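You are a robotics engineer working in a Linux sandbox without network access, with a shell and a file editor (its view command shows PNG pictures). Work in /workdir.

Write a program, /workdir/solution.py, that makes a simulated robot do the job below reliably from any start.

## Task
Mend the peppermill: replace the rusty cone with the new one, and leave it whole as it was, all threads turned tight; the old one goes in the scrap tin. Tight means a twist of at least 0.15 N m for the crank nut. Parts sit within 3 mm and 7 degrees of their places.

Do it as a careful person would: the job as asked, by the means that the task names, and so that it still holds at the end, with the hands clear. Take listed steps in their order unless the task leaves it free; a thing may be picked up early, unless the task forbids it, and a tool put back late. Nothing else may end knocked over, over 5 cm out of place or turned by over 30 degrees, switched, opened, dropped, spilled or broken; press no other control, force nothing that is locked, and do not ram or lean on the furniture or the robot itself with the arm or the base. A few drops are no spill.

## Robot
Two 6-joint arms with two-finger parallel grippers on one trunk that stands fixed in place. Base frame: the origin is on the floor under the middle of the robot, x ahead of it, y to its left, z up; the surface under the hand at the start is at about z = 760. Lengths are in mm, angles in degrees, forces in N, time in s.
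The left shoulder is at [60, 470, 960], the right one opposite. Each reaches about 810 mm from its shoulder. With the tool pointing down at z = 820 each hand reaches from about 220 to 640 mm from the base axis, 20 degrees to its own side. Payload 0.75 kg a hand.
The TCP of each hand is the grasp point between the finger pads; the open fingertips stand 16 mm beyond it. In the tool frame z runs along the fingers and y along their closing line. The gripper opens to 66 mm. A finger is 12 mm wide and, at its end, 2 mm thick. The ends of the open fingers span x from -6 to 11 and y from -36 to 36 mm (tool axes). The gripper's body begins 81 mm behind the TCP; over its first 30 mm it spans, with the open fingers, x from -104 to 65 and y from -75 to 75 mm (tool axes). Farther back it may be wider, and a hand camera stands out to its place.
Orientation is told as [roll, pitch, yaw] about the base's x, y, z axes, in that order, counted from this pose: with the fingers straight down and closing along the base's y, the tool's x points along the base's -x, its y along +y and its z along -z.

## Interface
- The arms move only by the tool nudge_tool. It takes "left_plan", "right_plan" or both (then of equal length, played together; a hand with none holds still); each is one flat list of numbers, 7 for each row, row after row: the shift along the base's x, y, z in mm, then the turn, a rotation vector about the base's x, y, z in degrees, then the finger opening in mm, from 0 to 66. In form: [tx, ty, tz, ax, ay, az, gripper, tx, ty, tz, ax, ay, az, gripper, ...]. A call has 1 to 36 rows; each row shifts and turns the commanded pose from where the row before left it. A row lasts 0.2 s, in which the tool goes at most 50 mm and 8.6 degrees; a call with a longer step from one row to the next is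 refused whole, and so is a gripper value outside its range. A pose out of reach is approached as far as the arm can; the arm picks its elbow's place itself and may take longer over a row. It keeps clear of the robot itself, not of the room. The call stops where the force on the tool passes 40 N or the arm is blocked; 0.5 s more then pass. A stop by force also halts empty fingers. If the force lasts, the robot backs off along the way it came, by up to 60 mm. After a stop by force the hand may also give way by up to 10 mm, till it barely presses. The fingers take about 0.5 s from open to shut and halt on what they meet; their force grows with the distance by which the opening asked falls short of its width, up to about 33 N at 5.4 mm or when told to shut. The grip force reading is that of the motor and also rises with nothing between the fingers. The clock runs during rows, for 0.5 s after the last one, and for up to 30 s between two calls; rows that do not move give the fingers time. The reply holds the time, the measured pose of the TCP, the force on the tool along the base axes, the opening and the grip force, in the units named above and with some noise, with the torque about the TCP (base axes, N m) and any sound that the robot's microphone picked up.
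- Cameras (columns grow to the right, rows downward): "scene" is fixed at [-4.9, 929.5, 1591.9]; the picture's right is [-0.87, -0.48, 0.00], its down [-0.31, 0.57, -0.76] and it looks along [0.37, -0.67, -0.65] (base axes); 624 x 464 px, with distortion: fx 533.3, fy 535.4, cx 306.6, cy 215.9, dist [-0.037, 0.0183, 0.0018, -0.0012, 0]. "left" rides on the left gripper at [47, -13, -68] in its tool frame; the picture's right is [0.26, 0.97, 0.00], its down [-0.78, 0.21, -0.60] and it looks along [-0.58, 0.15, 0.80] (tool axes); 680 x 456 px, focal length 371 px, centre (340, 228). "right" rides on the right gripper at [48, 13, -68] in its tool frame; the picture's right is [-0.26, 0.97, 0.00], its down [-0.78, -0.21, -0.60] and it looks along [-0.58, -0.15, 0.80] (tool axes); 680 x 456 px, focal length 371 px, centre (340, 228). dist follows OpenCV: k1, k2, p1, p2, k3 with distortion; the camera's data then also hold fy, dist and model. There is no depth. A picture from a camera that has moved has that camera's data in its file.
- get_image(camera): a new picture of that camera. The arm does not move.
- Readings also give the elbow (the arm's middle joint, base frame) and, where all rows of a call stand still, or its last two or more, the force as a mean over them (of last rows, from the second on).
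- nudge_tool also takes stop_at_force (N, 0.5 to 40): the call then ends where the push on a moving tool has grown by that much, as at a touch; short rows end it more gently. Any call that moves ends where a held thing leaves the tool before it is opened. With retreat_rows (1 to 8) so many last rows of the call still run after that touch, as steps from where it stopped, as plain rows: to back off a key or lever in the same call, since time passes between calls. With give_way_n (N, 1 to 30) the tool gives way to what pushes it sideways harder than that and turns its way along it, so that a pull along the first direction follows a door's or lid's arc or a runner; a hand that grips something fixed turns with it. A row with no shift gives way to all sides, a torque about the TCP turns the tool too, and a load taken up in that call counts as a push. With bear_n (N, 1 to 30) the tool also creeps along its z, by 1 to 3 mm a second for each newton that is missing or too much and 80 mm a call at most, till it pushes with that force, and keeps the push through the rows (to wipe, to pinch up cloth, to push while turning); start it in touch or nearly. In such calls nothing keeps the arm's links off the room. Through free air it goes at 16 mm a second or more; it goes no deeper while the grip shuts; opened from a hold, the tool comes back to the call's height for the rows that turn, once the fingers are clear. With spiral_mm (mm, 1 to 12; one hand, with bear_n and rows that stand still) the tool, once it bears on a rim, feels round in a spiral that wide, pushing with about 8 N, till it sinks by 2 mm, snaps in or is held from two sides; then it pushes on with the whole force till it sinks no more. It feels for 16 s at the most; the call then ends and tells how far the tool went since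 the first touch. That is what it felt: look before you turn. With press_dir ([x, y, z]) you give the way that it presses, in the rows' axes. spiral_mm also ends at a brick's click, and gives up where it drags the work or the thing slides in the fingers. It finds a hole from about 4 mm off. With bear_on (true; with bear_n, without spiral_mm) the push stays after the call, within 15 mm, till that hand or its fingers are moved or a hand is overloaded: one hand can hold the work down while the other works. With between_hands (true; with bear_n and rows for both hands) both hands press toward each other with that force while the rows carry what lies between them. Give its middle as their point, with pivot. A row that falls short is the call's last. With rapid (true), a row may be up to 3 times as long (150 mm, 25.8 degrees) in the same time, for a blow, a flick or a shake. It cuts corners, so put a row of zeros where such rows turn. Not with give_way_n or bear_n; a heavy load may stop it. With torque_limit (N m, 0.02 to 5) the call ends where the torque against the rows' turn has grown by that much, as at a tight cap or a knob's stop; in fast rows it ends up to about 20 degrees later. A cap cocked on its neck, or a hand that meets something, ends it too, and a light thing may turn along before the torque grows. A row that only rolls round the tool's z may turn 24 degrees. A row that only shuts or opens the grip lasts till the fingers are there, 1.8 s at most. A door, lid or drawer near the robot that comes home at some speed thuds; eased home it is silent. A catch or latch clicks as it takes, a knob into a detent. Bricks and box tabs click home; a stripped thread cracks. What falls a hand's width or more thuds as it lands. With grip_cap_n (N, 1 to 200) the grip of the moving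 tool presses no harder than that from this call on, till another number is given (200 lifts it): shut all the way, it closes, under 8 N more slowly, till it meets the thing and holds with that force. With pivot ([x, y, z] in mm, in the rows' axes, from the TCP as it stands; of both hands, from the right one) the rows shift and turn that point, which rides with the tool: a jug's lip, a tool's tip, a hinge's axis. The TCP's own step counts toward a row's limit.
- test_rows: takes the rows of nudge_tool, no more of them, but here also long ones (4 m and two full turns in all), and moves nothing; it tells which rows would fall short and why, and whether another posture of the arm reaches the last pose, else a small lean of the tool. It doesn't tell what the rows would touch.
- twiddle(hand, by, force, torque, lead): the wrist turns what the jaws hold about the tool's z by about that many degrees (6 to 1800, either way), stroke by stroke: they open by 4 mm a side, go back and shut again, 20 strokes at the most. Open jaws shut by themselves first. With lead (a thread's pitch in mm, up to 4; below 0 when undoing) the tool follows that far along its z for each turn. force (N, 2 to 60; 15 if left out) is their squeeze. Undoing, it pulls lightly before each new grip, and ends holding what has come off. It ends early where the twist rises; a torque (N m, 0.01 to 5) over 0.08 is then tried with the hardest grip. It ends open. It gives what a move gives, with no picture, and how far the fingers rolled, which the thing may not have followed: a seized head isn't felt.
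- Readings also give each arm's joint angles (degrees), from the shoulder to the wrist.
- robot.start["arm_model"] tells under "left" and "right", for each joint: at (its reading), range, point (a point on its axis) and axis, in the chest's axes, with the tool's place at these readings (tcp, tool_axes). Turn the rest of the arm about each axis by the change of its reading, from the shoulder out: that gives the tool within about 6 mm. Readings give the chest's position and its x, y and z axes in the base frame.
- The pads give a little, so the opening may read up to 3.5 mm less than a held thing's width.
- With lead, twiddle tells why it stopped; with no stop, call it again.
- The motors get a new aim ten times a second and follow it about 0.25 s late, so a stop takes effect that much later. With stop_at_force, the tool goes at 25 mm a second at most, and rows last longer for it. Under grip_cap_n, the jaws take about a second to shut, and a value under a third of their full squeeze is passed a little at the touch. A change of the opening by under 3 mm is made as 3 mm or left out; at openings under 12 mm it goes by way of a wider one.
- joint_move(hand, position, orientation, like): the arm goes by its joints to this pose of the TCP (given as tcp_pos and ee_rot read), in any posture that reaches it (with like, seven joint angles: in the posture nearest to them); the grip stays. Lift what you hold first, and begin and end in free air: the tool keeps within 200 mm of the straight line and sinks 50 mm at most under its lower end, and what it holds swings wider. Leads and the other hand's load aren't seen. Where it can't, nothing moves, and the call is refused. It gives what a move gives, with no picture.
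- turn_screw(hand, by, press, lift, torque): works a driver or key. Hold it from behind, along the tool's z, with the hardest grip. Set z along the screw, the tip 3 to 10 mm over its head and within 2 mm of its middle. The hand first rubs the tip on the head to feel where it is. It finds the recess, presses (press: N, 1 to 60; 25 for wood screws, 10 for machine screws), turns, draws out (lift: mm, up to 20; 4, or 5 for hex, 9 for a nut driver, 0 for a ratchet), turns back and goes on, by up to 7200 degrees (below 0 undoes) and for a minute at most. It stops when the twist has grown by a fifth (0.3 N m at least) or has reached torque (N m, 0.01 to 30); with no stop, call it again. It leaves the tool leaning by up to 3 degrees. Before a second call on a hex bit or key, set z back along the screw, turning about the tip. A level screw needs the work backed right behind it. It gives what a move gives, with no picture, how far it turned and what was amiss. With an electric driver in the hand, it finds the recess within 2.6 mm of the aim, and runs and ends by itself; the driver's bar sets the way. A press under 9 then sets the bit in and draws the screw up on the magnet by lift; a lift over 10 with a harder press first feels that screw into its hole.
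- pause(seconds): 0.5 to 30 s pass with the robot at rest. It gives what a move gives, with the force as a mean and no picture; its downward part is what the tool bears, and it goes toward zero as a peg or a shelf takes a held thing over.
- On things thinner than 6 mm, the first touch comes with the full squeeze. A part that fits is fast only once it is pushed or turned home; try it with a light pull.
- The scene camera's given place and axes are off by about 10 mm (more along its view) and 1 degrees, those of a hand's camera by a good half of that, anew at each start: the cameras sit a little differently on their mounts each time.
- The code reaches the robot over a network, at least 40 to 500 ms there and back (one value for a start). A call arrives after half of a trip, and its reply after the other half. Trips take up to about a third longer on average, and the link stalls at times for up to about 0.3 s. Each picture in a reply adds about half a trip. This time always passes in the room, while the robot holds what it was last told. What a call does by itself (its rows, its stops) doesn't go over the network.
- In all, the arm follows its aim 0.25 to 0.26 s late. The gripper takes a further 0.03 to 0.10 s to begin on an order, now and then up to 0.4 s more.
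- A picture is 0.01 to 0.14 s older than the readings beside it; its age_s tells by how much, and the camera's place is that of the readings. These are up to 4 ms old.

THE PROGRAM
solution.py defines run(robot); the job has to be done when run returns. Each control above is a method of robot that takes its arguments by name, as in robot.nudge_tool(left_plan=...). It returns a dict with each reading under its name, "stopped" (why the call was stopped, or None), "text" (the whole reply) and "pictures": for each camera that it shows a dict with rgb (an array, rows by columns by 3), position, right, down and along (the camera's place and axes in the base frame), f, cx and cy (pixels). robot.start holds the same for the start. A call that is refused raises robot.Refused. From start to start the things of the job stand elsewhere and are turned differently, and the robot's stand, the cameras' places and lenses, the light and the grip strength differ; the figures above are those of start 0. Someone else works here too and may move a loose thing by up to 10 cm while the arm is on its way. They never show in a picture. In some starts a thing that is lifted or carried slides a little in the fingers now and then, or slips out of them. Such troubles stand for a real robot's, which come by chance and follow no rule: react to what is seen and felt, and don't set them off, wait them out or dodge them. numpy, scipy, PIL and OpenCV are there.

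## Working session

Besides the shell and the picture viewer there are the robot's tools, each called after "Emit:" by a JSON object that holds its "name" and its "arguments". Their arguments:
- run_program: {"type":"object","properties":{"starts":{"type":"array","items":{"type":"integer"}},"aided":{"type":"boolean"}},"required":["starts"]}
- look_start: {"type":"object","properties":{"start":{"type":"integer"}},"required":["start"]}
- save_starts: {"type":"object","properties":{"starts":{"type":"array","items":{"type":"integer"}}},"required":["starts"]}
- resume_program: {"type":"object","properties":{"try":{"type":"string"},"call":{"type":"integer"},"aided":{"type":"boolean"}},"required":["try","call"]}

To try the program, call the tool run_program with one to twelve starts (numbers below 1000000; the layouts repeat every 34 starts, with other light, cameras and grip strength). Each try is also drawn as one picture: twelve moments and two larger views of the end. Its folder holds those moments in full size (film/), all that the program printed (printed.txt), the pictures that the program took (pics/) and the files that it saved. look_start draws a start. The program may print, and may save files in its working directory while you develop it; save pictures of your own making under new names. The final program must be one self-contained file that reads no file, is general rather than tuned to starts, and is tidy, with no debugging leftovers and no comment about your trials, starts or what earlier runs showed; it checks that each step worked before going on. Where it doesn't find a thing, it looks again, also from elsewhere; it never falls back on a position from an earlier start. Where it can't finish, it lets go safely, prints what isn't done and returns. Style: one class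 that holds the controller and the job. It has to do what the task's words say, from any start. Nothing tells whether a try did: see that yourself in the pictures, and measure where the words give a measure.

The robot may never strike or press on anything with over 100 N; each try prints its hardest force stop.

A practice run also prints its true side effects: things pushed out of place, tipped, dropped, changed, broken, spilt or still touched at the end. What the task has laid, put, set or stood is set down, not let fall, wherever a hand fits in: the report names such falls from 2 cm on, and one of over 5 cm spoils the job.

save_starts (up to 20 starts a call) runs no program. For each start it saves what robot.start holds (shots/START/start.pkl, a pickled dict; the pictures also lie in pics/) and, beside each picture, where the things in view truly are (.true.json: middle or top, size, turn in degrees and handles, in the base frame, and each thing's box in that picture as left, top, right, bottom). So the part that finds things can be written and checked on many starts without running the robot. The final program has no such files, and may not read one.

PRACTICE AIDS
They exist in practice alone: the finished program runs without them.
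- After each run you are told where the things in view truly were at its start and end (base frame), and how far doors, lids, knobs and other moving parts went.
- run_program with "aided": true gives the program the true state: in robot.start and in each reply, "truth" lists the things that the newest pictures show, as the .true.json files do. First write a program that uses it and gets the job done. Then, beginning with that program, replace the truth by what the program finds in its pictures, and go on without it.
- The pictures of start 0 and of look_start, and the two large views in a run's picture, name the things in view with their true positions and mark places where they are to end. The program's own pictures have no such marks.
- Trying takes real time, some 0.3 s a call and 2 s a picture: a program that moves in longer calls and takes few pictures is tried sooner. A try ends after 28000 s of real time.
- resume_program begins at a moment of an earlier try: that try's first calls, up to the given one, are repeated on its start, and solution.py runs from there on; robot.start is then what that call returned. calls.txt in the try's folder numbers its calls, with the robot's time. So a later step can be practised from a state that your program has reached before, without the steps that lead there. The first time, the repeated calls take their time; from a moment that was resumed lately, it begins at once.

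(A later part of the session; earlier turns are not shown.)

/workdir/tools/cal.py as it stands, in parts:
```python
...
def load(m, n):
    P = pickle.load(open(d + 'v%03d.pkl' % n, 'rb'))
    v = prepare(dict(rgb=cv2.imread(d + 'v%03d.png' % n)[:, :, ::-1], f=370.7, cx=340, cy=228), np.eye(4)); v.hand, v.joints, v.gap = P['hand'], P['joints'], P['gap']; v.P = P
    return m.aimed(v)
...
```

View /workdir/v/verify.png

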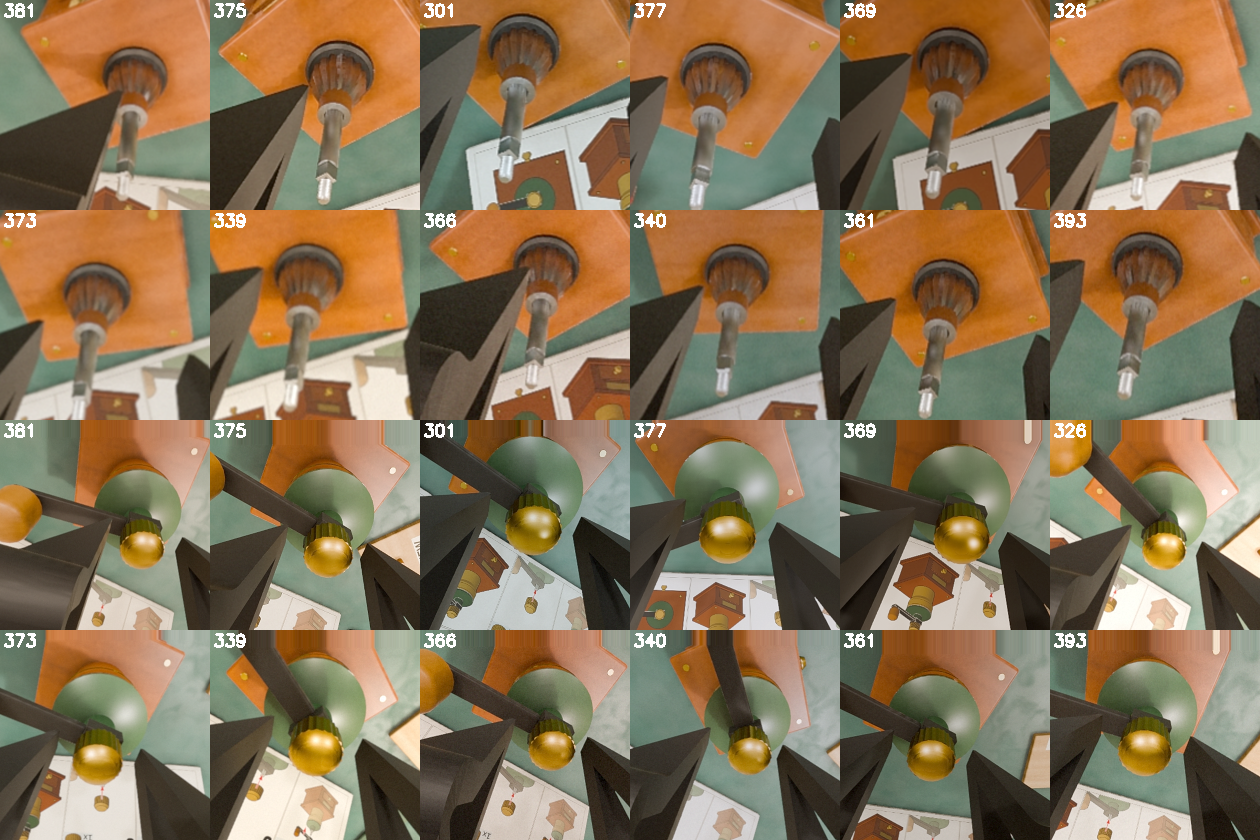

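```bash
cd /workdir && cat runs/080_start369/printed.txt; grep -n -i "left the tool" runs/080_start369/calls.txt | head; ls runs/080_start369; sed -n 1,5p runs/080_start369/calls.txt
```

```text
Setback: the lid is not where it was.
Setback: stopped in row 3 (left hand): the held thing left the tool; the commanded pose is now the measured one.
The peppermill is mended; its nut bore a twist of 0.34 N m.
calls.txt
film
film.png
pics
printed.txt
solution.py
1 0.8 s joint_move
2 1.5 s joint_move
3 4.7 s nudge_tool
4 10.1 s nudge_tool
5 10.2 s get_image
```

Emit:
{"name": "run_program", "arguments": {"starts": [223,224,225,226,227,228,229,230,231,232,233,234]}}

```text
start 223: the program ran to its end; ended at 1529 s after 785 calls; force stops 0; side effects: none; picture: runs/081_start223/film.png
truly, at the start (base frame, mm): peppermill middle [399.0, 107.0, 851.0], turned -86.0 degrees; new cone middle [447.0, 270.0, 784.0], turned -116.0 degrees; brass hopper middle [405.0, 107.0, 868.0], turned -86.0 degrees; hopper lid middle [405.0, 107.0, 906.0], turned -86.0 degrees; mill crank middle [407.0, 74.0, 938.0], turned -86.0 degrees; crank nut middle [405.0, 107.0, 940.0], turned -86.0 degrees; scrap top [415.0, -207.0, 764.0], turned -93.0 degrees; scrap tin middle [415.0, -207.0, 772.0], turned -93.0 degrees; spares board middle [453.0, 333.0, 771.0], turned -94.0 degrees
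truly, at the end (base frame, mm): peppermill middle [396.0, 117.0, 851.0], turned -88.0 degrees; brass hopper middle [402.0, 117.0, 868.0], turned 141.0 degrees; hopper lid middle [402.0, 117.0, 906.0], turned 77.0 degrees; mill crank middle [401.0, 84.0, 938.0], turned -92.0 degrees; crank nut middle [402.0, 117.0, 940.0], turned -2.0 degrees; rusty cone middle [421.0, -205.0, 783.0], turned -170.0 degrees; scrap top [415.0, -207.0, 764.0], turned -93.0 degrees; spares board middle [453.0, 333.0, 771.0], turned -94.0 degrees; scrap tin middle [415.0, -207.0, 772.0], turned -93.0 degrees
Setback: the new cone is not where it was.
Setback: stopped in row 6 (right hand): the held thing left the tool; the commanded pose is now the measured one.
The peppermill is mended; its nut bore a twist of 0.31 N m.

start 224: the program ran to its end; ended at 1355 s after 760 calls; force stops 0; side effects: none; picture: runs/081_start224/film.png
truly, at the start (base frame, mm): peppermill middle [457.0, 103.0, 851.0], turned -96.0 degrees; new cone middle [505.0, 305.0, 789.0], turned 21.0 degrees; brass hopper middle [463.0, 102.0, 868.0], turned -96.0 degrees; hopper lid middle [463.0, 102.0, 906.0], turned -96.0 degrees; mill crank middle [459.0, 69.0, 938.0], turned -96.0 degrees; crank nut middle [463.0, 102.0, 940.0], turned -96.0 degrees; scrap top [483.0, -207.0, 764.0], turned -94.0 degrees; spares board middle [456.0, 304.0, 771.0], turned -92.0 degrees; scrap tin middle [483.0, -207.0, 772.0], turned -94.0 degrees
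truly, at the end (base frame, mm): peppermill middle [454.0, 106.0, 851.0], turned -98.0 degrees; brass hopper middle [459.0, 106.0, 868.0], turned -99.0 degrees; hopper lid middle [459.0, 106.0, 906.0], turned -98.0 degrees; mill crank middle [452.0, 73.0, 938.0], turned -103.0 degrees; crank nut middle [459.0, 106.0, 940.0], turned 177.0 degrees; rusty cone middle [486.0, -204.0, 783.0], turned -131.0 degrees; scrap top [483.0, -207.0, 764.0], turned -94.0 degrees; spares board middle [456.0, 304.0, 771.0], turned -92.0 degrees; scrap tin middle [483.0, -207.0, 772.0], turned -94.0 degrees
truly, parts that move: nutcracker lever turns from 0 (shut) to 100 (open) degrees: 100 at the start, 100 to 100 on the way, 100 at the end
The peppermill is mended; its nut bore a twist of 0.33 N m.

start 225: the program ran to its end; ended at 1539 s after 741 calls; force stops 0; side effects: none; picture: runs/081_start225/film.png
truly, at the start (base frame, mm): peppermill middle [374.0, 103.0, 851.0], turned -100.0 degrees; new cone middle [426.0, 274.0, 789.0], turned -4.0 degrees; brass hopper middle [380.0, 102.0, 868.0], turned -100.0 degrees; hopper lid middle [380.0, 102.0, 906.0], turned -100.0 degrees; mill crank middle [374.0, 69.0, 938.0], turned -100.0 degrees; crank nut middle [380.0, 102.0, 940.0], turned -100.0 degrees; scrap top [417.0, -150.0, 764.0], turned -78.0 degrees; spares board middle [444.0, 322.0, 771.0], turned -72.0 degrees; scrap tin middle [417.0, -150.0, 772.0], turned -78.0 degrees; peppermill leaflet middle [711.0, 117.0, 893.0], turned -87.0 degrees
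truly, at the end (base frame, mm): peppermill middle [378.0, 108.0, 851.0], turned -105.0 degrees; brass hopper middle [385.0, 107.0, 868.0], turned 149.0 degrees; hopper lid middle [384.0, 106.0, 906.0], turned -103.0 degrees; mill crank middle [374.0, 75.0, 938.0], turned -108.0 degrees; crank nut middle [384.0, 107.0, 940.0], turned 79.0 degrees; rusty cone middle [419.0, -151.0, 783.0], turned -135.0 degrees; scrap top [417.0, -150.0, 764.0], turned -78.0 degrees; spares board middle [444.0, 322.0, 771.0], turned -72.0 degrees; scrap tin middle [417.0, -150.0, 772.0], turned -78.0 degrees
Setback: stopped in row 5 (left hand): the held thing left the tool; the commanded pose is now the measured one.
The peppermill is mended; its nut bore a twist of 0.32 N m.

start 226: the program ran to its end; ended at 1516 s after 763 calls; force stops 0; side effects: none; picture: runs/081_start226/film.png
truly, at the start (base frame, mm): peppermill middle [365.0, 98.0, 851.0], turned -110.0 degrees; new cone middle [356.0, 372.0, 784.0], turned -57.0 degrees; brass hopper middle [371.0, 96.0, 868.0], turned -110.0 degrees; hopper lid middle [371.0, 96.0, 906.0], turned -110.0 degrees; mill crank middle [359.0, 65.0, 938.0], turned -110.0 degrees; crank nut middle [371.0, 96.0, 940.0], turned -110.0 degrees; scrap top [430.0, -157.0, 764.0], turned -93.0 degrees; scrap tin middle [430.0, -157.0, 772.0], turned -93.0 degrees; spares board middle [417.0, 353.0, 771.0], turned -98.0 degrees; peppermill leaflet middle [665.0, 195.0, 893.0], turned -90.0 degrees
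truly, at the end (base frame, mm): peppermill middle [362.0, 104.0, 851.0], turned -113.0 degrees; brass hopper middle [368.0, 102.0, 868.0], turned -158.0 degrees; hopper lid middle [368.0, 101.0, 906.0], turned -113.0 degrees; mill crank middle [352.0, 72.0, 938.0], turned -117.0 degrees; crank nut middle [368.0, 101.0, 940.0], turned -23.0 degrees; rusty cone middle [432.0, -159.0, 783.0], turned -161.0 degrees; scrap top [430.0, -157.0, 764.0], turned -93.0 degrees; spares board middle [417.0, 353.0, 771.0], turned -98.0 degrees; scrap tin middle [430.0, -157.0, 772.0], turned -93.0 degrees; peppermill leaflet middle [665.0, 195.0, 893.0], turned -90.0 degrees
Setback: the new cone is not where it was.
The peppermill is mended; its nut bore a twist of 0.35 N m.

start 227: the program ran to its end; ended at 1456 s after 737 calls; force stops 0; side effects: none; picture: runs/081_start227/film.png
truly, at the start (base frame, mm): peppermill middle [441.0, 116.0, 851.0], turned -101.0 degrees; new cone middle [474.0, 272.0, 789.0], turned 54.0 degrees; brass hopper middle [447.0, 115.0, 868.0], turned -101.0 degrees; hopper lid middle [447.0, 115.0, 906.0], turned -101.0 degrees; mill crank middle [441.0, 82.0, 938.0], turned -101.0 degrees; crank nut middle [447.0, 115.0, 940.0], turned -101.0 degrees; scrap top [452.0, -211.0, 764.0], turned -59.0 degrees; spares board middle [447.0, 321.0, 771.0], turned -101.0 degrees; scrap tin middle [452.0, -211.0, 772.0], turned -59.0 degrees
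truly, at the end (base frame, mm): peppermill middle [438.0, 119.0, 851.0], turned -101.0 degrees; brass hopper middle [444.0, 118.0, 868.0], turned -101.0 degrees; hopper lid middle [444.0, 118.0, 906.0], turned -101.0 degrees; mill crank middle [436.0, 86.0, 938.0], turned -105.0 degrees; crank nut middle [444.0, 118.0, 940.0], turned -9.0 degrees; rusty cone middle [454.0, -210.0, 783.0], turned -154.0 degrees; scrap top [452.0, -211.0, 764.0], turned -59.0 degrees; spares board middle [447.0, 321.0, 771.0], turned -101.0 degrees; scrap tin middle [452.0, -211.0, 772.0], turned -59.0 degrees
Setback: stopped in row 4 (left hand): the held thing left the tool; the commanded pose is now the measured one.
The peppermill is mended; its nut bore a twist of 0.29 N m.

start 228: the program ran to its end; ended at 1453 s after 765 calls; force stops 1, the hardest at 40 N; side effects: none; picture: runs/081_start228/film.png
truly, at the start (base frame, mm): peppermill middle [402.0, 136.0, 851.0], turned -75.0 degrees; new cone middle [430.0, 375.0, 784.0], turned 124.0 degrees; brass hopper middle [408.0, 138.0, 868.0], turned -75.0 degrees; hopper lid middle [408.0, 138.0, 906.0], turned -75.0 degrees; mill crank middle [416.0, 105.0, 938.0], turned -75.0 degrees; crank nut middle [408.0, 138.0, 940.0], turned -75.0 degrees; scrap top [426.0, -102.0, 764.0], turned -119.0 degrees; scrap tin middle [426.0, -102.0, 772.0], turned -119.0 degrees
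truly, at the end (base frame, mm): peppermill middle [402.0, 139.0, 851.0], turned -79.0 degrees; brass hopper middle [408.0, 140.0, 868.0], turned 83.0 degrees; hopper lid middle [408.0, 140.0, 906.0], turned -79.0 degrees; mill crank middle [411.0, 107.0, 938.0], turned -83.0 degrees; crank nut middle [407.0, 141.0, 940.0], turned -33.0 degrees; rusty cone middle [429.0, -108.0, 778.0], turned -55.0 degrees; scrap top [429.0, -105.0, 764.0], turned -119.0 degrees; spares board middle [418.0, 443.0, 771.0], turned -101.0 degrees; scrap tin middle [429.0, -105.0, 772.0], turned -119.0 degrees
Setback: stopped in row 5 (left hand): the force on the tool passed its limit at 40 N (the readings are from after the stop); the commanded pose is now the measured one.
Setback: the new cone has slipped out of the fingers.
Setback: stopped in row 8 (right hand): the held thing left the tool; the commanded pose is now the measured one.
The peppermill is mended; its nut bore a twist of 0.36 N m.

start 229: the program ran to its end; ended at 1229 s after 699 calls; force stops 0; side effects: none; picture: runs/081_start229/film.png
truly, at the start (base frame, mm): peppermill middle [349.0, 38.0, 851.0], turned -123.0 degrees; new cone middle [346.0, 362.0, 789.0], turned -97.0 degrees; brass hopper middle [354.0, 35.0, 868.0], turned -123.0 degrees; hopper lid middle [354.0, 35.0, 906.0], turned -123.0 degrees; mill crank middle [336.0, 6.0, 938.0], turned -123.0 degrees; crank nut middle [354.0, 35.0, 940.0], turned -123.0 degrees; scrap top [427.0, -166.0, 764.0], turned -104.0 degrees; scrap tin middle [427.0, -166.0, 772.0], turned -104.0 degrees; spares board middle [379.0, 373.0, 771.0], turned -97.0 degrees; peppermill leaflet middle [666.0, 79.0, 893.0], turned -92.0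 degrees
truly, at the end (base frame, mm): peppermill middle [347.0, 46.0, 851.0], turned -123.0 degrees; brass hopper middle [352.0, 43.0, 868.0], turned -139.0 degrees; hopper lid middle [352.0, 42.0, 906.0], turned -77.0 degrees; mill crank middle [332.0, 17.0, 939.0], turned -127.0 degrees; crank nut middle [352.0, 43.0, 941.0], turned -48.0 degrees; rusty cone middle [433.0, -162.0, 783.0], turned -162.0 degrees; scrap top [427.0, -166.0, 764.0], turned -104.0 degrees; spares board middle [379.0, 373.0, 771.0], turned -97.0 degrees; scrap tin middle [427.0, -166.0, 772.0], turned -104.0 degrees
Setback: the old cone has slipped out of the fingers.
The peppermill is mended; its nut bore a twist of 0.37 N m.

start 230: the program ran to its end; ended at 1143 s after 664 calls; force stops 0; side effects: none; picture: runs/081_start230/film.png
truly, at the start (base frame, mm): peppermill middle [421.0, 119.0, 851.0], turned -82.0 degrees; new cone middle [364.0, 385.0, 789.0], turned 139.0 degrees; brass hopper middle [427.0, 119.0, 868.0], turned -82.0 degrees; hopper lid middle [427.0, 119.0, 906.0], turned -82.0 degrees; mill crank middle [432.0, 86.0, 938.0], turned -82.0 degrees; crank nut middle [427.0, 119.0, 940.0], turned -82.0 degrees; scrap top [421.0, -131.0, 764.0], turned -67.0 degrees; scrap tin middle [421.0, -131.0, 772.0], turned -67.0 degrees; spares board middle [387.0, 411.0, 771.0], turned -66.0 degrees; peppermill leaflet middle [660.0, 141.0, 893.0], turned -90.0 degrees
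truly, at the end (base frame, mm): peppermill middle [421.0, 122.0, 851.0], turned -85.0 degrees; brass hopper middle [428.0, 122.0, 868.0], turned -82.0 degrees; hopper lid middle [428.0, 123.0, 906.0], turned -116.0 degrees; mill crank middle [429.0, 89.0, 938.0], turned -88.0 degrees; crank nut middle [427.0, 122.0, 940.0], turned -15.0 degrees; rusty cone middle [425.0, -127.0, 783.0], turned -110.0 degrees; scrap top [421.0, -131.0, 764.0], turned -67.0 degrees; spares board middle [387.0, 411.0, 771.0], turned -66.0 degrees; scrap tin middle [421.0, -131.0, 772.0], turned -67.0 degrees
The peppermill is mended; its nut bore a twist of 0.34 N m.

start 231: the program ran to its end; ended at 1245 s after 706 calls; force stops 0; side effects: none; picture: runs/081_start231/film.png
truly, at the start (base frame, mm): peppermill middle [424.0, 137.0, 851.0], turned -58.0 degrees; new cone middle [446.0, 341.0, 784.0], turned 82.0 degrees; brass hopper middle [429.0, 141.0, 868.0], turned -58.0 degrees; hopper lid middle [429.0, 141.0, 906.0], turned -58.0 degrees; mill crank middle [447.0, 112.0, 938.0], turned -58.0 degrees; crank nut middle [429.0, 141.0, 940.0], turned -58.0 degrees; scrap top [534.0, -190.0, 764.0], turned -74.0 degrees; spares board middle [516.0, 356.0, 771.0], turned -106.0 degrees; scrap tin middle [534.0, -190.0, 772.0], turned -74.0 degrees
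truly, at the end (base frame, mm): peppermill middle [423.0, 141.0, 851.0], turned -59.0 degrees; brass hopper middle [429.0, 144.0, 868.0], turned -57.0 degrees; hopper lid middle [429.0, 144.0, 906.0], turned -14.0 degrees; mill crank middle [444.0, 115.0, 938.0], turned -62.0 degrees; crank nut middle [428.0, 144.0, 940.0], turned 69.0 degrees; rusty cone middle [539.0, -188.0, 783.0], turned -103.0 degrees; scrap top [534.0, -190.0, 764.0], turned -74.0 degrees; spares board middle [517.0, 356.0, 771.0], turned -106.0 degrees; scrap tin middle [534.0, -190.0, 772.0], turned -74.0 degrees
truly, parts that move: nutcracker lever turns from 0 (shut) to 100 (open) degrees: 100 at the start, 100 to 100 on the way, 100 at the end
The peppermill is mended; its nut bore a twist of 0.36 N m.

start 232: the program ran to its end; ended at 1340 s after 731 calls; force stops 0; side effects: none; picture: runs/081_start232/film.png
truly, at the start (base frame, mm): peppermill middle [333.0, 54.0, 851.0], turned -79.0 degrees; new cone middle [372.0, 345.0, 789.0], turned 80.0 degrees; brass hopper middle [339.0, 55.0, 868.0], turned -79.0 degrees; hopper lid middle [339.0, 55.0, 906.0], turned -79.0 degrees; mill crank middle [345.0, 22.0, 938.0], turned -79.0 degrees; crank nut middle [339.0, 55.0, 940.0], turned -79.0 degrees; scrap top [363.0, -154.0, 764.0], turned -97.0 degrees; spares board middle [389.0, 318.0, 771.0], turned -66.0 degrees; scrap tin middle [363.0, -154.0, 772.0], turned -97.0 degrees; peppermill leaflet middle [628.0, 202.0, 893.0], turned -79.0 degrees
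truly, at the end (base frame, mm): peppermill middle [336.0, 54.0, 851.0], turned -82.0 degrees; brass hopper middle [342.0, 54.0, 868.0], turned -74.0 degrees; hopper lid middle [342.0, 55.0, 906.0], turned -82.0 degrees; mill crank middle [344.0, 22.0, 938.0], turned -86.0 degrees; crank nut middle [342.0, 55.0, 940.0], turned -40.0 degrees; rusty cone middle [368.0, -152.0, 783.0], turned -79.0 degrees; scrap top [363.0, -154.0, 764.0], turned -97.0 degrees; spares board middle [389.0, 318.0, 771.0], turned -66.0 degrees; scrap tin middle [363.0, -154.0, 772.0], turned -97.0 degrees; peppermill leaflet middle [628.0, 202.0, 893.0], turned -79.0 degrees
Setback: the old cone is not where it was.
The peppermill is mended; its nut bore a twist of 0.34 N m.

start 233: the program ran to its end; ended at 1424 s after 722 calls; force stops 0; side effects: none; picture: runs/081_start233/film.png
truly, at the start (base frame, mm): peppermill middle [429.0, 79.0, 851.0], turned -89.0 degrees; new cone middle [371.0, 341.0, 789.0], turned 5.0 degrees; brass hopper middle [435.0, 79.0, 868.0], turned -89.0 degrees; hopper lid middle [435.0, 79.0, 906.0], turned -89.0 degrees; mill crank middle [436.0, 46.0, 938.0], turned -89.0 degrees; crank nut middle [435.0, 79.0, 940.0], turned -89.0 degrees; scrap top [390.0, -160.0, 764.0], turned -81.0 degrees; scrap tin middle [390.0, -160.0, 772.0], turned -81.0 degrees; spares board middle [417.0, 379.0, 771.0], turned -93.0 degrees; peppermill leaflet middle [654.0, 136.0, 893.0], turned -96.0 degrees
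truly, at the end (base frame, mm): peppermill middle [424.0, 88.0, 851.0], turned -89.0 degrees; brass hopper middle [430.0, 89.0, 868.0], turned -103.0 degrees; hopper lid middle [430.0, 89.0, 906.0], turned -93.0 degrees; mill crank middle [428.0, 55.0, 938.0], turned -94.0 degrees; crank nut middle [430.0, 88.0, 940.0], turned -62.0 degrees; rusty cone middle [395.0, -158.0, 783.0], turned -124.0 degrees; scrap top [390.0, -160.0, 764.0], turned -81.0 degrees; spares board middle [417.0, 379.0, 771.0], turned -93.0 degrees; scrap tin middle [390.0, -160.0, 772.0], turned -81.0 degrees
Setback: stopped in row 5 (left hand): the held thing left the tool; the commanded pose is now the measured one.
The peppermill is mended; its nut bore a twist of 0.34 N m.

start 234: the program ran to its end; ended at 1165 s after 692 calls; force stops 0; side effects: none; picture: runs/081_start234/film.png
truly, at the start (base frame, mm): peppermill middle [430.0, 69.0, 851.0], turned -77.0 degrees; new cone middle [398.0, 378.0, 789.0], turned 80.0 degrees; brass hopper middle [436.0, 71.0, 868.0], turned -77.0 degrees; hopper lid middle [436.0, 71.0, 906.0], turned -77.0 degrees; mill crank middle [443.0, 38.0, 938.0], turned -77.0 degrees; crank nut middle [436.0, 71.0, 940.0], turned -77.0 degrees; scrap top [374.0, -161.0, 764.0], turned -80.0 degrees; scrap tin middle [374.0, -161.0, 772.0], turned -80.0 degrees; spares board middle [363.0, 353.0, 771.0], turned -74.0 degrees
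truly, at the end (base frame, mm): peppermill middle [432.0, 79.0, 851.0], turned -82.0 degrees; brass hopper middle [438.0, 80.0, 868.0], turned 8.0 degrees; hopper lid middle [438.0, 80.0, 906.0], turned -82.0 degrees; mill crank middle [440.0, 46.0, 938.0], turned -85.0 degrees; crank nut middle [437.0, 80.0, 940.0], turned -11.0 degrees; rusty cone middle [374.0, -155.0, 783.0], turned -104.0 degrees; scrap top [374.0, -161.0, 764.0], turned -80.0 degrees; spares board middle [363.0, 353.0, 771.0], turned -74.0 degrees; scrap tin middle [374.0, -161.0, 772.0], turned -80.0 degrees
The peppermill is mended; its nut bore a twist of 0.32 N m.
```

```bash
cd /workdir && python3 tools/verify.py 081 223,405,107 224,463,102 225,380,102 226,371,96 227,447,115 228,408,138 229,354,35 230,427,119 231,429,141 232,339,55 233,435,79 234,436,71; ls runs/081_start229/film runs/081_start228/film
```

```text
runs/081_start228/film:
00_0s.png
01_40s.png
02_106s.png
03_164s.png
04_227s.png
05_332s.png
06_517s.png
07_718s.png
08_886s.png
09_1037s.png
10_1283s.png
11_1453s.png

runs/081_start229/film:
00_0s.png
01_38s.png
02_82s.png
03_145s.png
04_204s.png
05_285s.png
06_405s.png
07_560s.png
08_772s.png
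09_903s.png
10_1065s.png
11_1229s.png
```

View /workdir/v/verify.png

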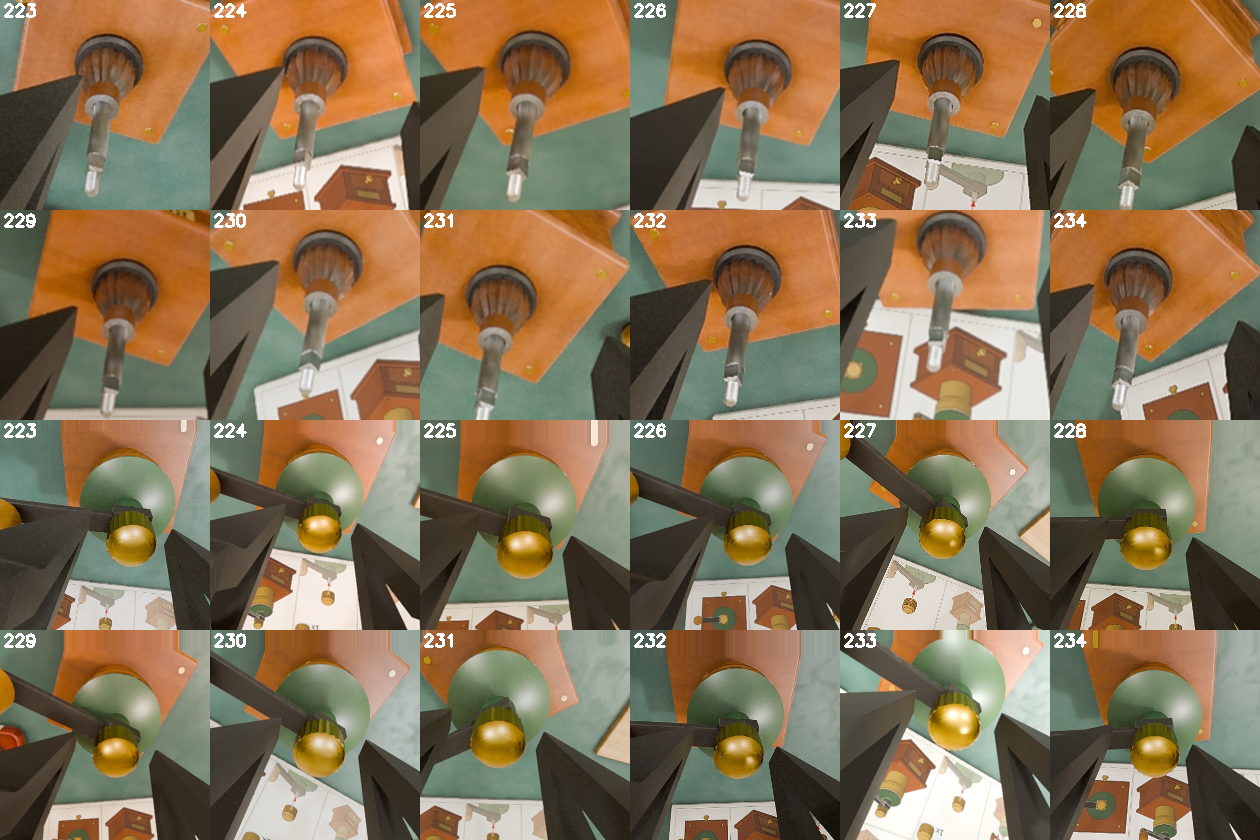

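View /workdir/runs/081_start228/film.png

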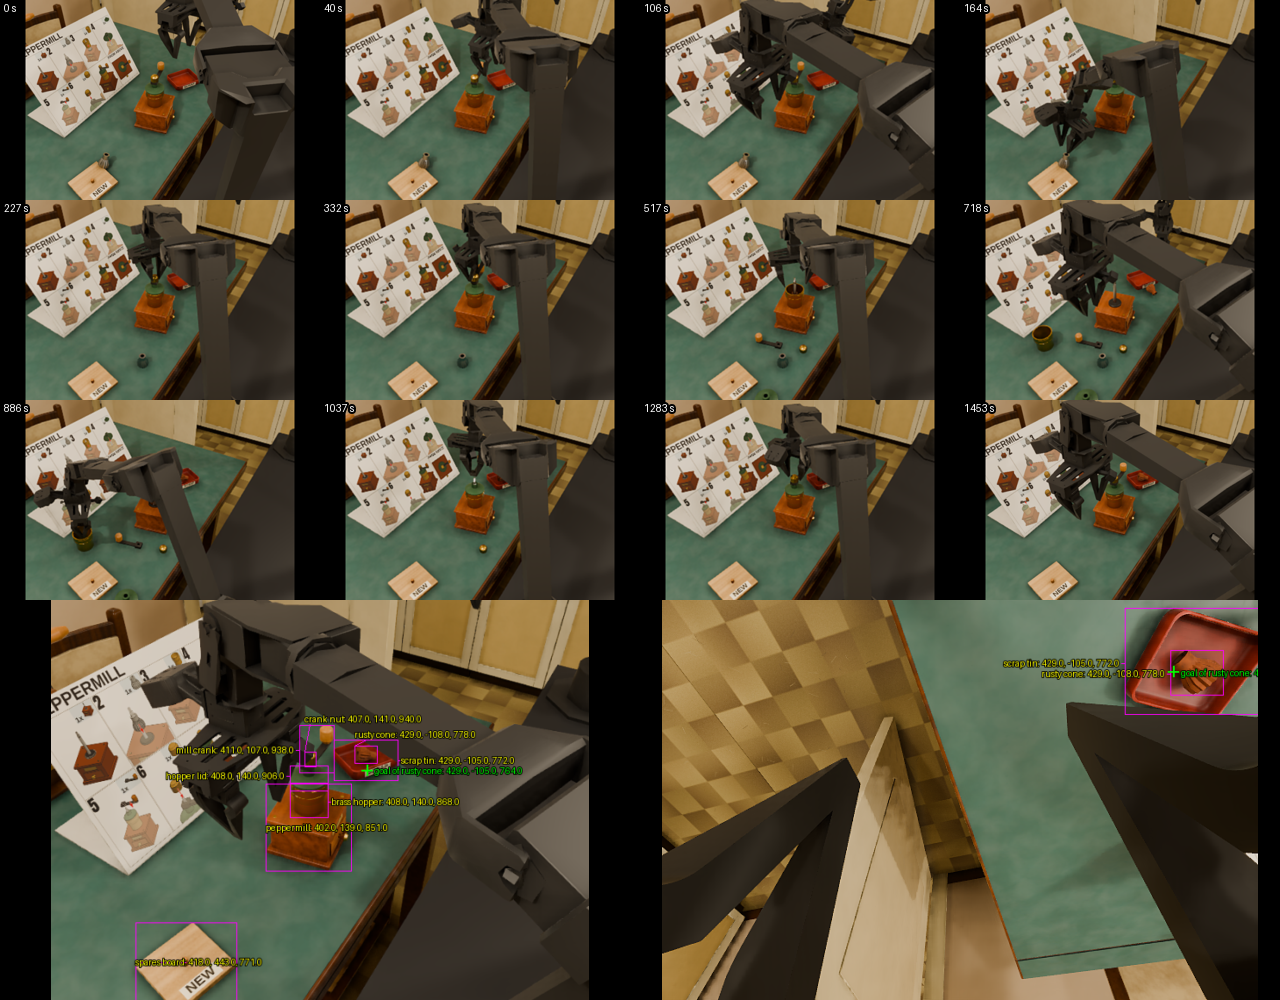

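View /workdir/runs/081_start229/film.png

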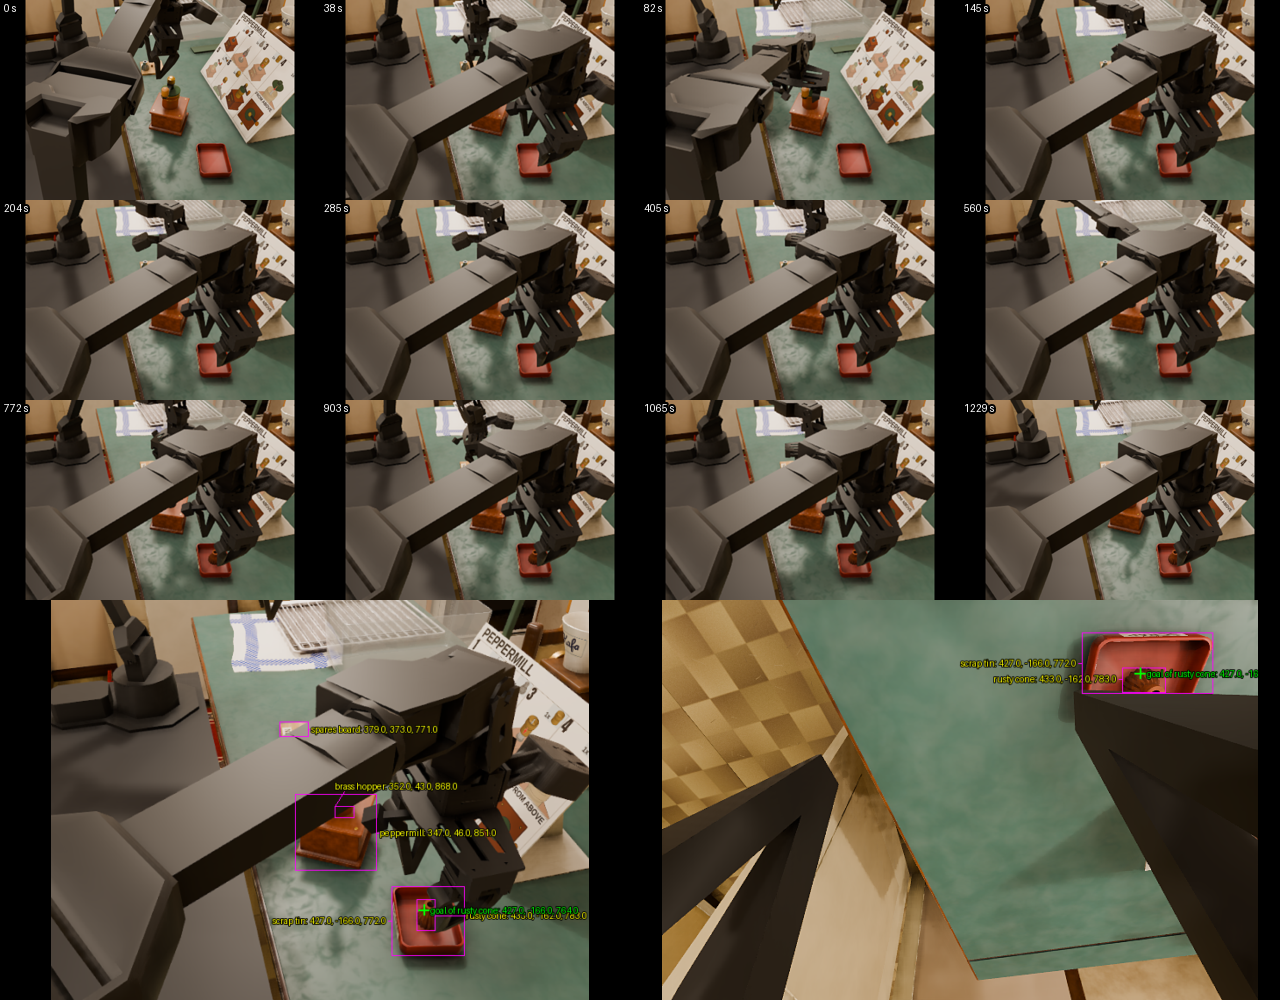

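```bash
cd /workdir && python3 - <<'E'
import glob,json
fs=sorted(glob.glob('runs/081_start228/pics/*.png'), key=lambda f:int(f.split('/')[-1].split('_')[0]))
print(len(fs))
print([f.split('/')[-1] for f in fs][:5])
print(json.load(open(fs[20][:-4]+'.json')))
E
sed -n 60,175p runs/081_start228/calls.txt | tr '\n' ';'; echo; grep -h -o '"name": "mill crank"[^}]*' shots/229/pics/*.true.json shots/25/pics/*.true.json 2>/dev/null | head -3; ls shots | head -50 | tr '\n' ' '
```

```text
127
['000_scene.png', '000_left.png', '000_right.png', '007_left.png', '009_left.png']
{'position': [346.6, 564.9, 1063.5], 'right': [0.7482, 0.6634, 0.0011], 'down': [0.5225, -0.5902, 0.6154], 'along': [0.4089, -0.4599, -0.7882], 'f': 370.7, 'cx': 340.0, 'cy': 228.0, 'age_s': 0.038}
60 167.0 s nudge_tool;61 168.6 s nudge_tool;62 169.5 s nudge_tool;63 170.9 s nudge_tool;64 172.6 s nudge_tool;65 172.8 s get_image;66 179.9 s nudge_tool;67 180.1 s get_image;68 182.7 s nudge_tool;69 184.3 s nudge_tool;70 185.3 s joint_move;71 187.1 s nudge_tool;72 188.1 s nudge_tool;73 189.4 s nudge_tool;74 192.2 s nudge_tool;75 193.5 s nudge_tool;76 196.9 s nudge_tool;77 197.1 s get_image;78 199.1 s nudge_tool;79 201.2 s nudge_tool;80 201.4 s get_image;81 203.0 s nudge_tool;82 204.8 s nudge_tool;83 206.3 s nudge_tool;84 207.8 s nudge_tool;85 208.1 s get_image;86 210.2 s nudge_tool;87 212.2 s nudge_tool;88 213.1 s nudge_tool;89 214.5 s nudge_tool;90 215.6 s nudge_tool;91 216.8 s nudge_tool;92 217.8 s nudge_tool;93 219.1 s nudge_tool;94 220.4 s nudge_tool;95 220.6 s get_image;96 222.8 s nudge_tool;97 224.8 s nudge_tool;98 226.0 s nudge_tool;99 227.3 s nudge_tool;100 228.4 s nudge_tool;101 230.2 s nudge_tool;102 231.1 s nudge_tool;103 232.4 s nudge_tool;104 240.0 s nudge_tool;105 240.2 s get_image;106 241.4 s nudge_tool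;107 243.1 s nudge_tool;108 246.7 s nudge_tool;109 247.6 s nudge_tool;110 249.8 s nudge_tool;111 257.8 s nudge_tool;112 259.0 s nudge_tool;113 259.2 s get_image;114 260.4 s nudge_tool;115 261.7 s nudge_tool;116 265.3 s nudge_tool;117 266.2 s nudge_tool;118 268.0 s nudge_tool;119 276.0 s nudge_tool;120 277.1 s nudge_tool;121 277.3 s get_image;122 278.5 s nudge_tool;123 279.8 s nudge_tool;124 283.3 s nudge_tool;125 284.3 s nudge_tool;126 286.0 s nudge_tool;127 294.0 s nudge_tool;128 295.3 s nudge_tool;129 295.6 s get_image;130 296.7 s nudge_tool;131 298.0 s nudge_tool;132 301.6 s nudge_tool;133 302.5 s nudge_tool;134 303.8 s nudge_tool;135 311.8 s nudge_tool;136 313.0 s nudge_tool;137 313.2 s get_image;138 315.4 s nudge_tool;139 316.3 s nudge_tool;140 317.8 s nudge_tool;141 321.4 s nudge_tool;142 322.3 s nudge_tool;143 323.6 s nudge_tool;144 331.7 s nudge_tool;145 332.8 s nudge_tool;146 333.0 s get_image;147 335.2 s nudge_tool;148 337.1 s nudge_tool;149 338.4 s nudge_tool;150 339.4 s nudge_tool;151 340.8 s nudge_tool;152 344.3 s nudge_tool;153 345.2 s nudge_tool;154 347.0 s nudge_tool;155 355.0 s nudge_tool;156 356.1 s nudge_tool;157 356.4 s get_image;158 357.6 s nudge_tool;159 358.9 s nudge_tool;160 362.5 s nudge_tool;161 363.4 s nudge_tool;162 364.7 s nudge_tool;163 372.7 s nudge_tool;164 373.9 s nudge_tool;165 374.1 s get_image;166 376.2 s nudge_tool;167 378.2 s nudge_tool;168 379.1 s nudge_tool;169 380.4 s nudge_tool;170 383.9 s nudge_tool;171 384.9 s nudge_tool;172 386.2 s nudge_tool;173 391.0 s nudge_tool;174 393.0 s nudge_tool;175 394.9 s nudge_tool;
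"name": "mill crank", "centre": [336.0, 6.0, 938.0], "size": [87.0, 22.0, 35.0], "yaw": -123.0, "tilt": 0, "foot_top_z": [920.0, 955.0], "box": [103, 93, 262, 190]
"name": "mill crank", "centre": [336.0, 6.0, 938.0], "size": [87.0, 22.0, 35.0], "yaw": -123.0, "tilt": 0, "foot_top_z": [920.0, 955.0], "box": [618, 0, 680, 53]
"name": "mill crank", "centre": [336.0, 6.0, 938.0], "size": [87.0, 22.0, 35.0], "yaw": -123.0, "tilt": 0, "foot_top_z": [920.0, 955.0], "box": [296, 190, 338, 220]
0 1 10 11 12 13 14 15 16 17 18 19 2 20 21 22 23 24 25 26 27 28 29 3 30 300 301 302 303 304 305 306 307 308 309 31 310 311 312 313 314 315 316 317 318 319 32 320 321 322 
```

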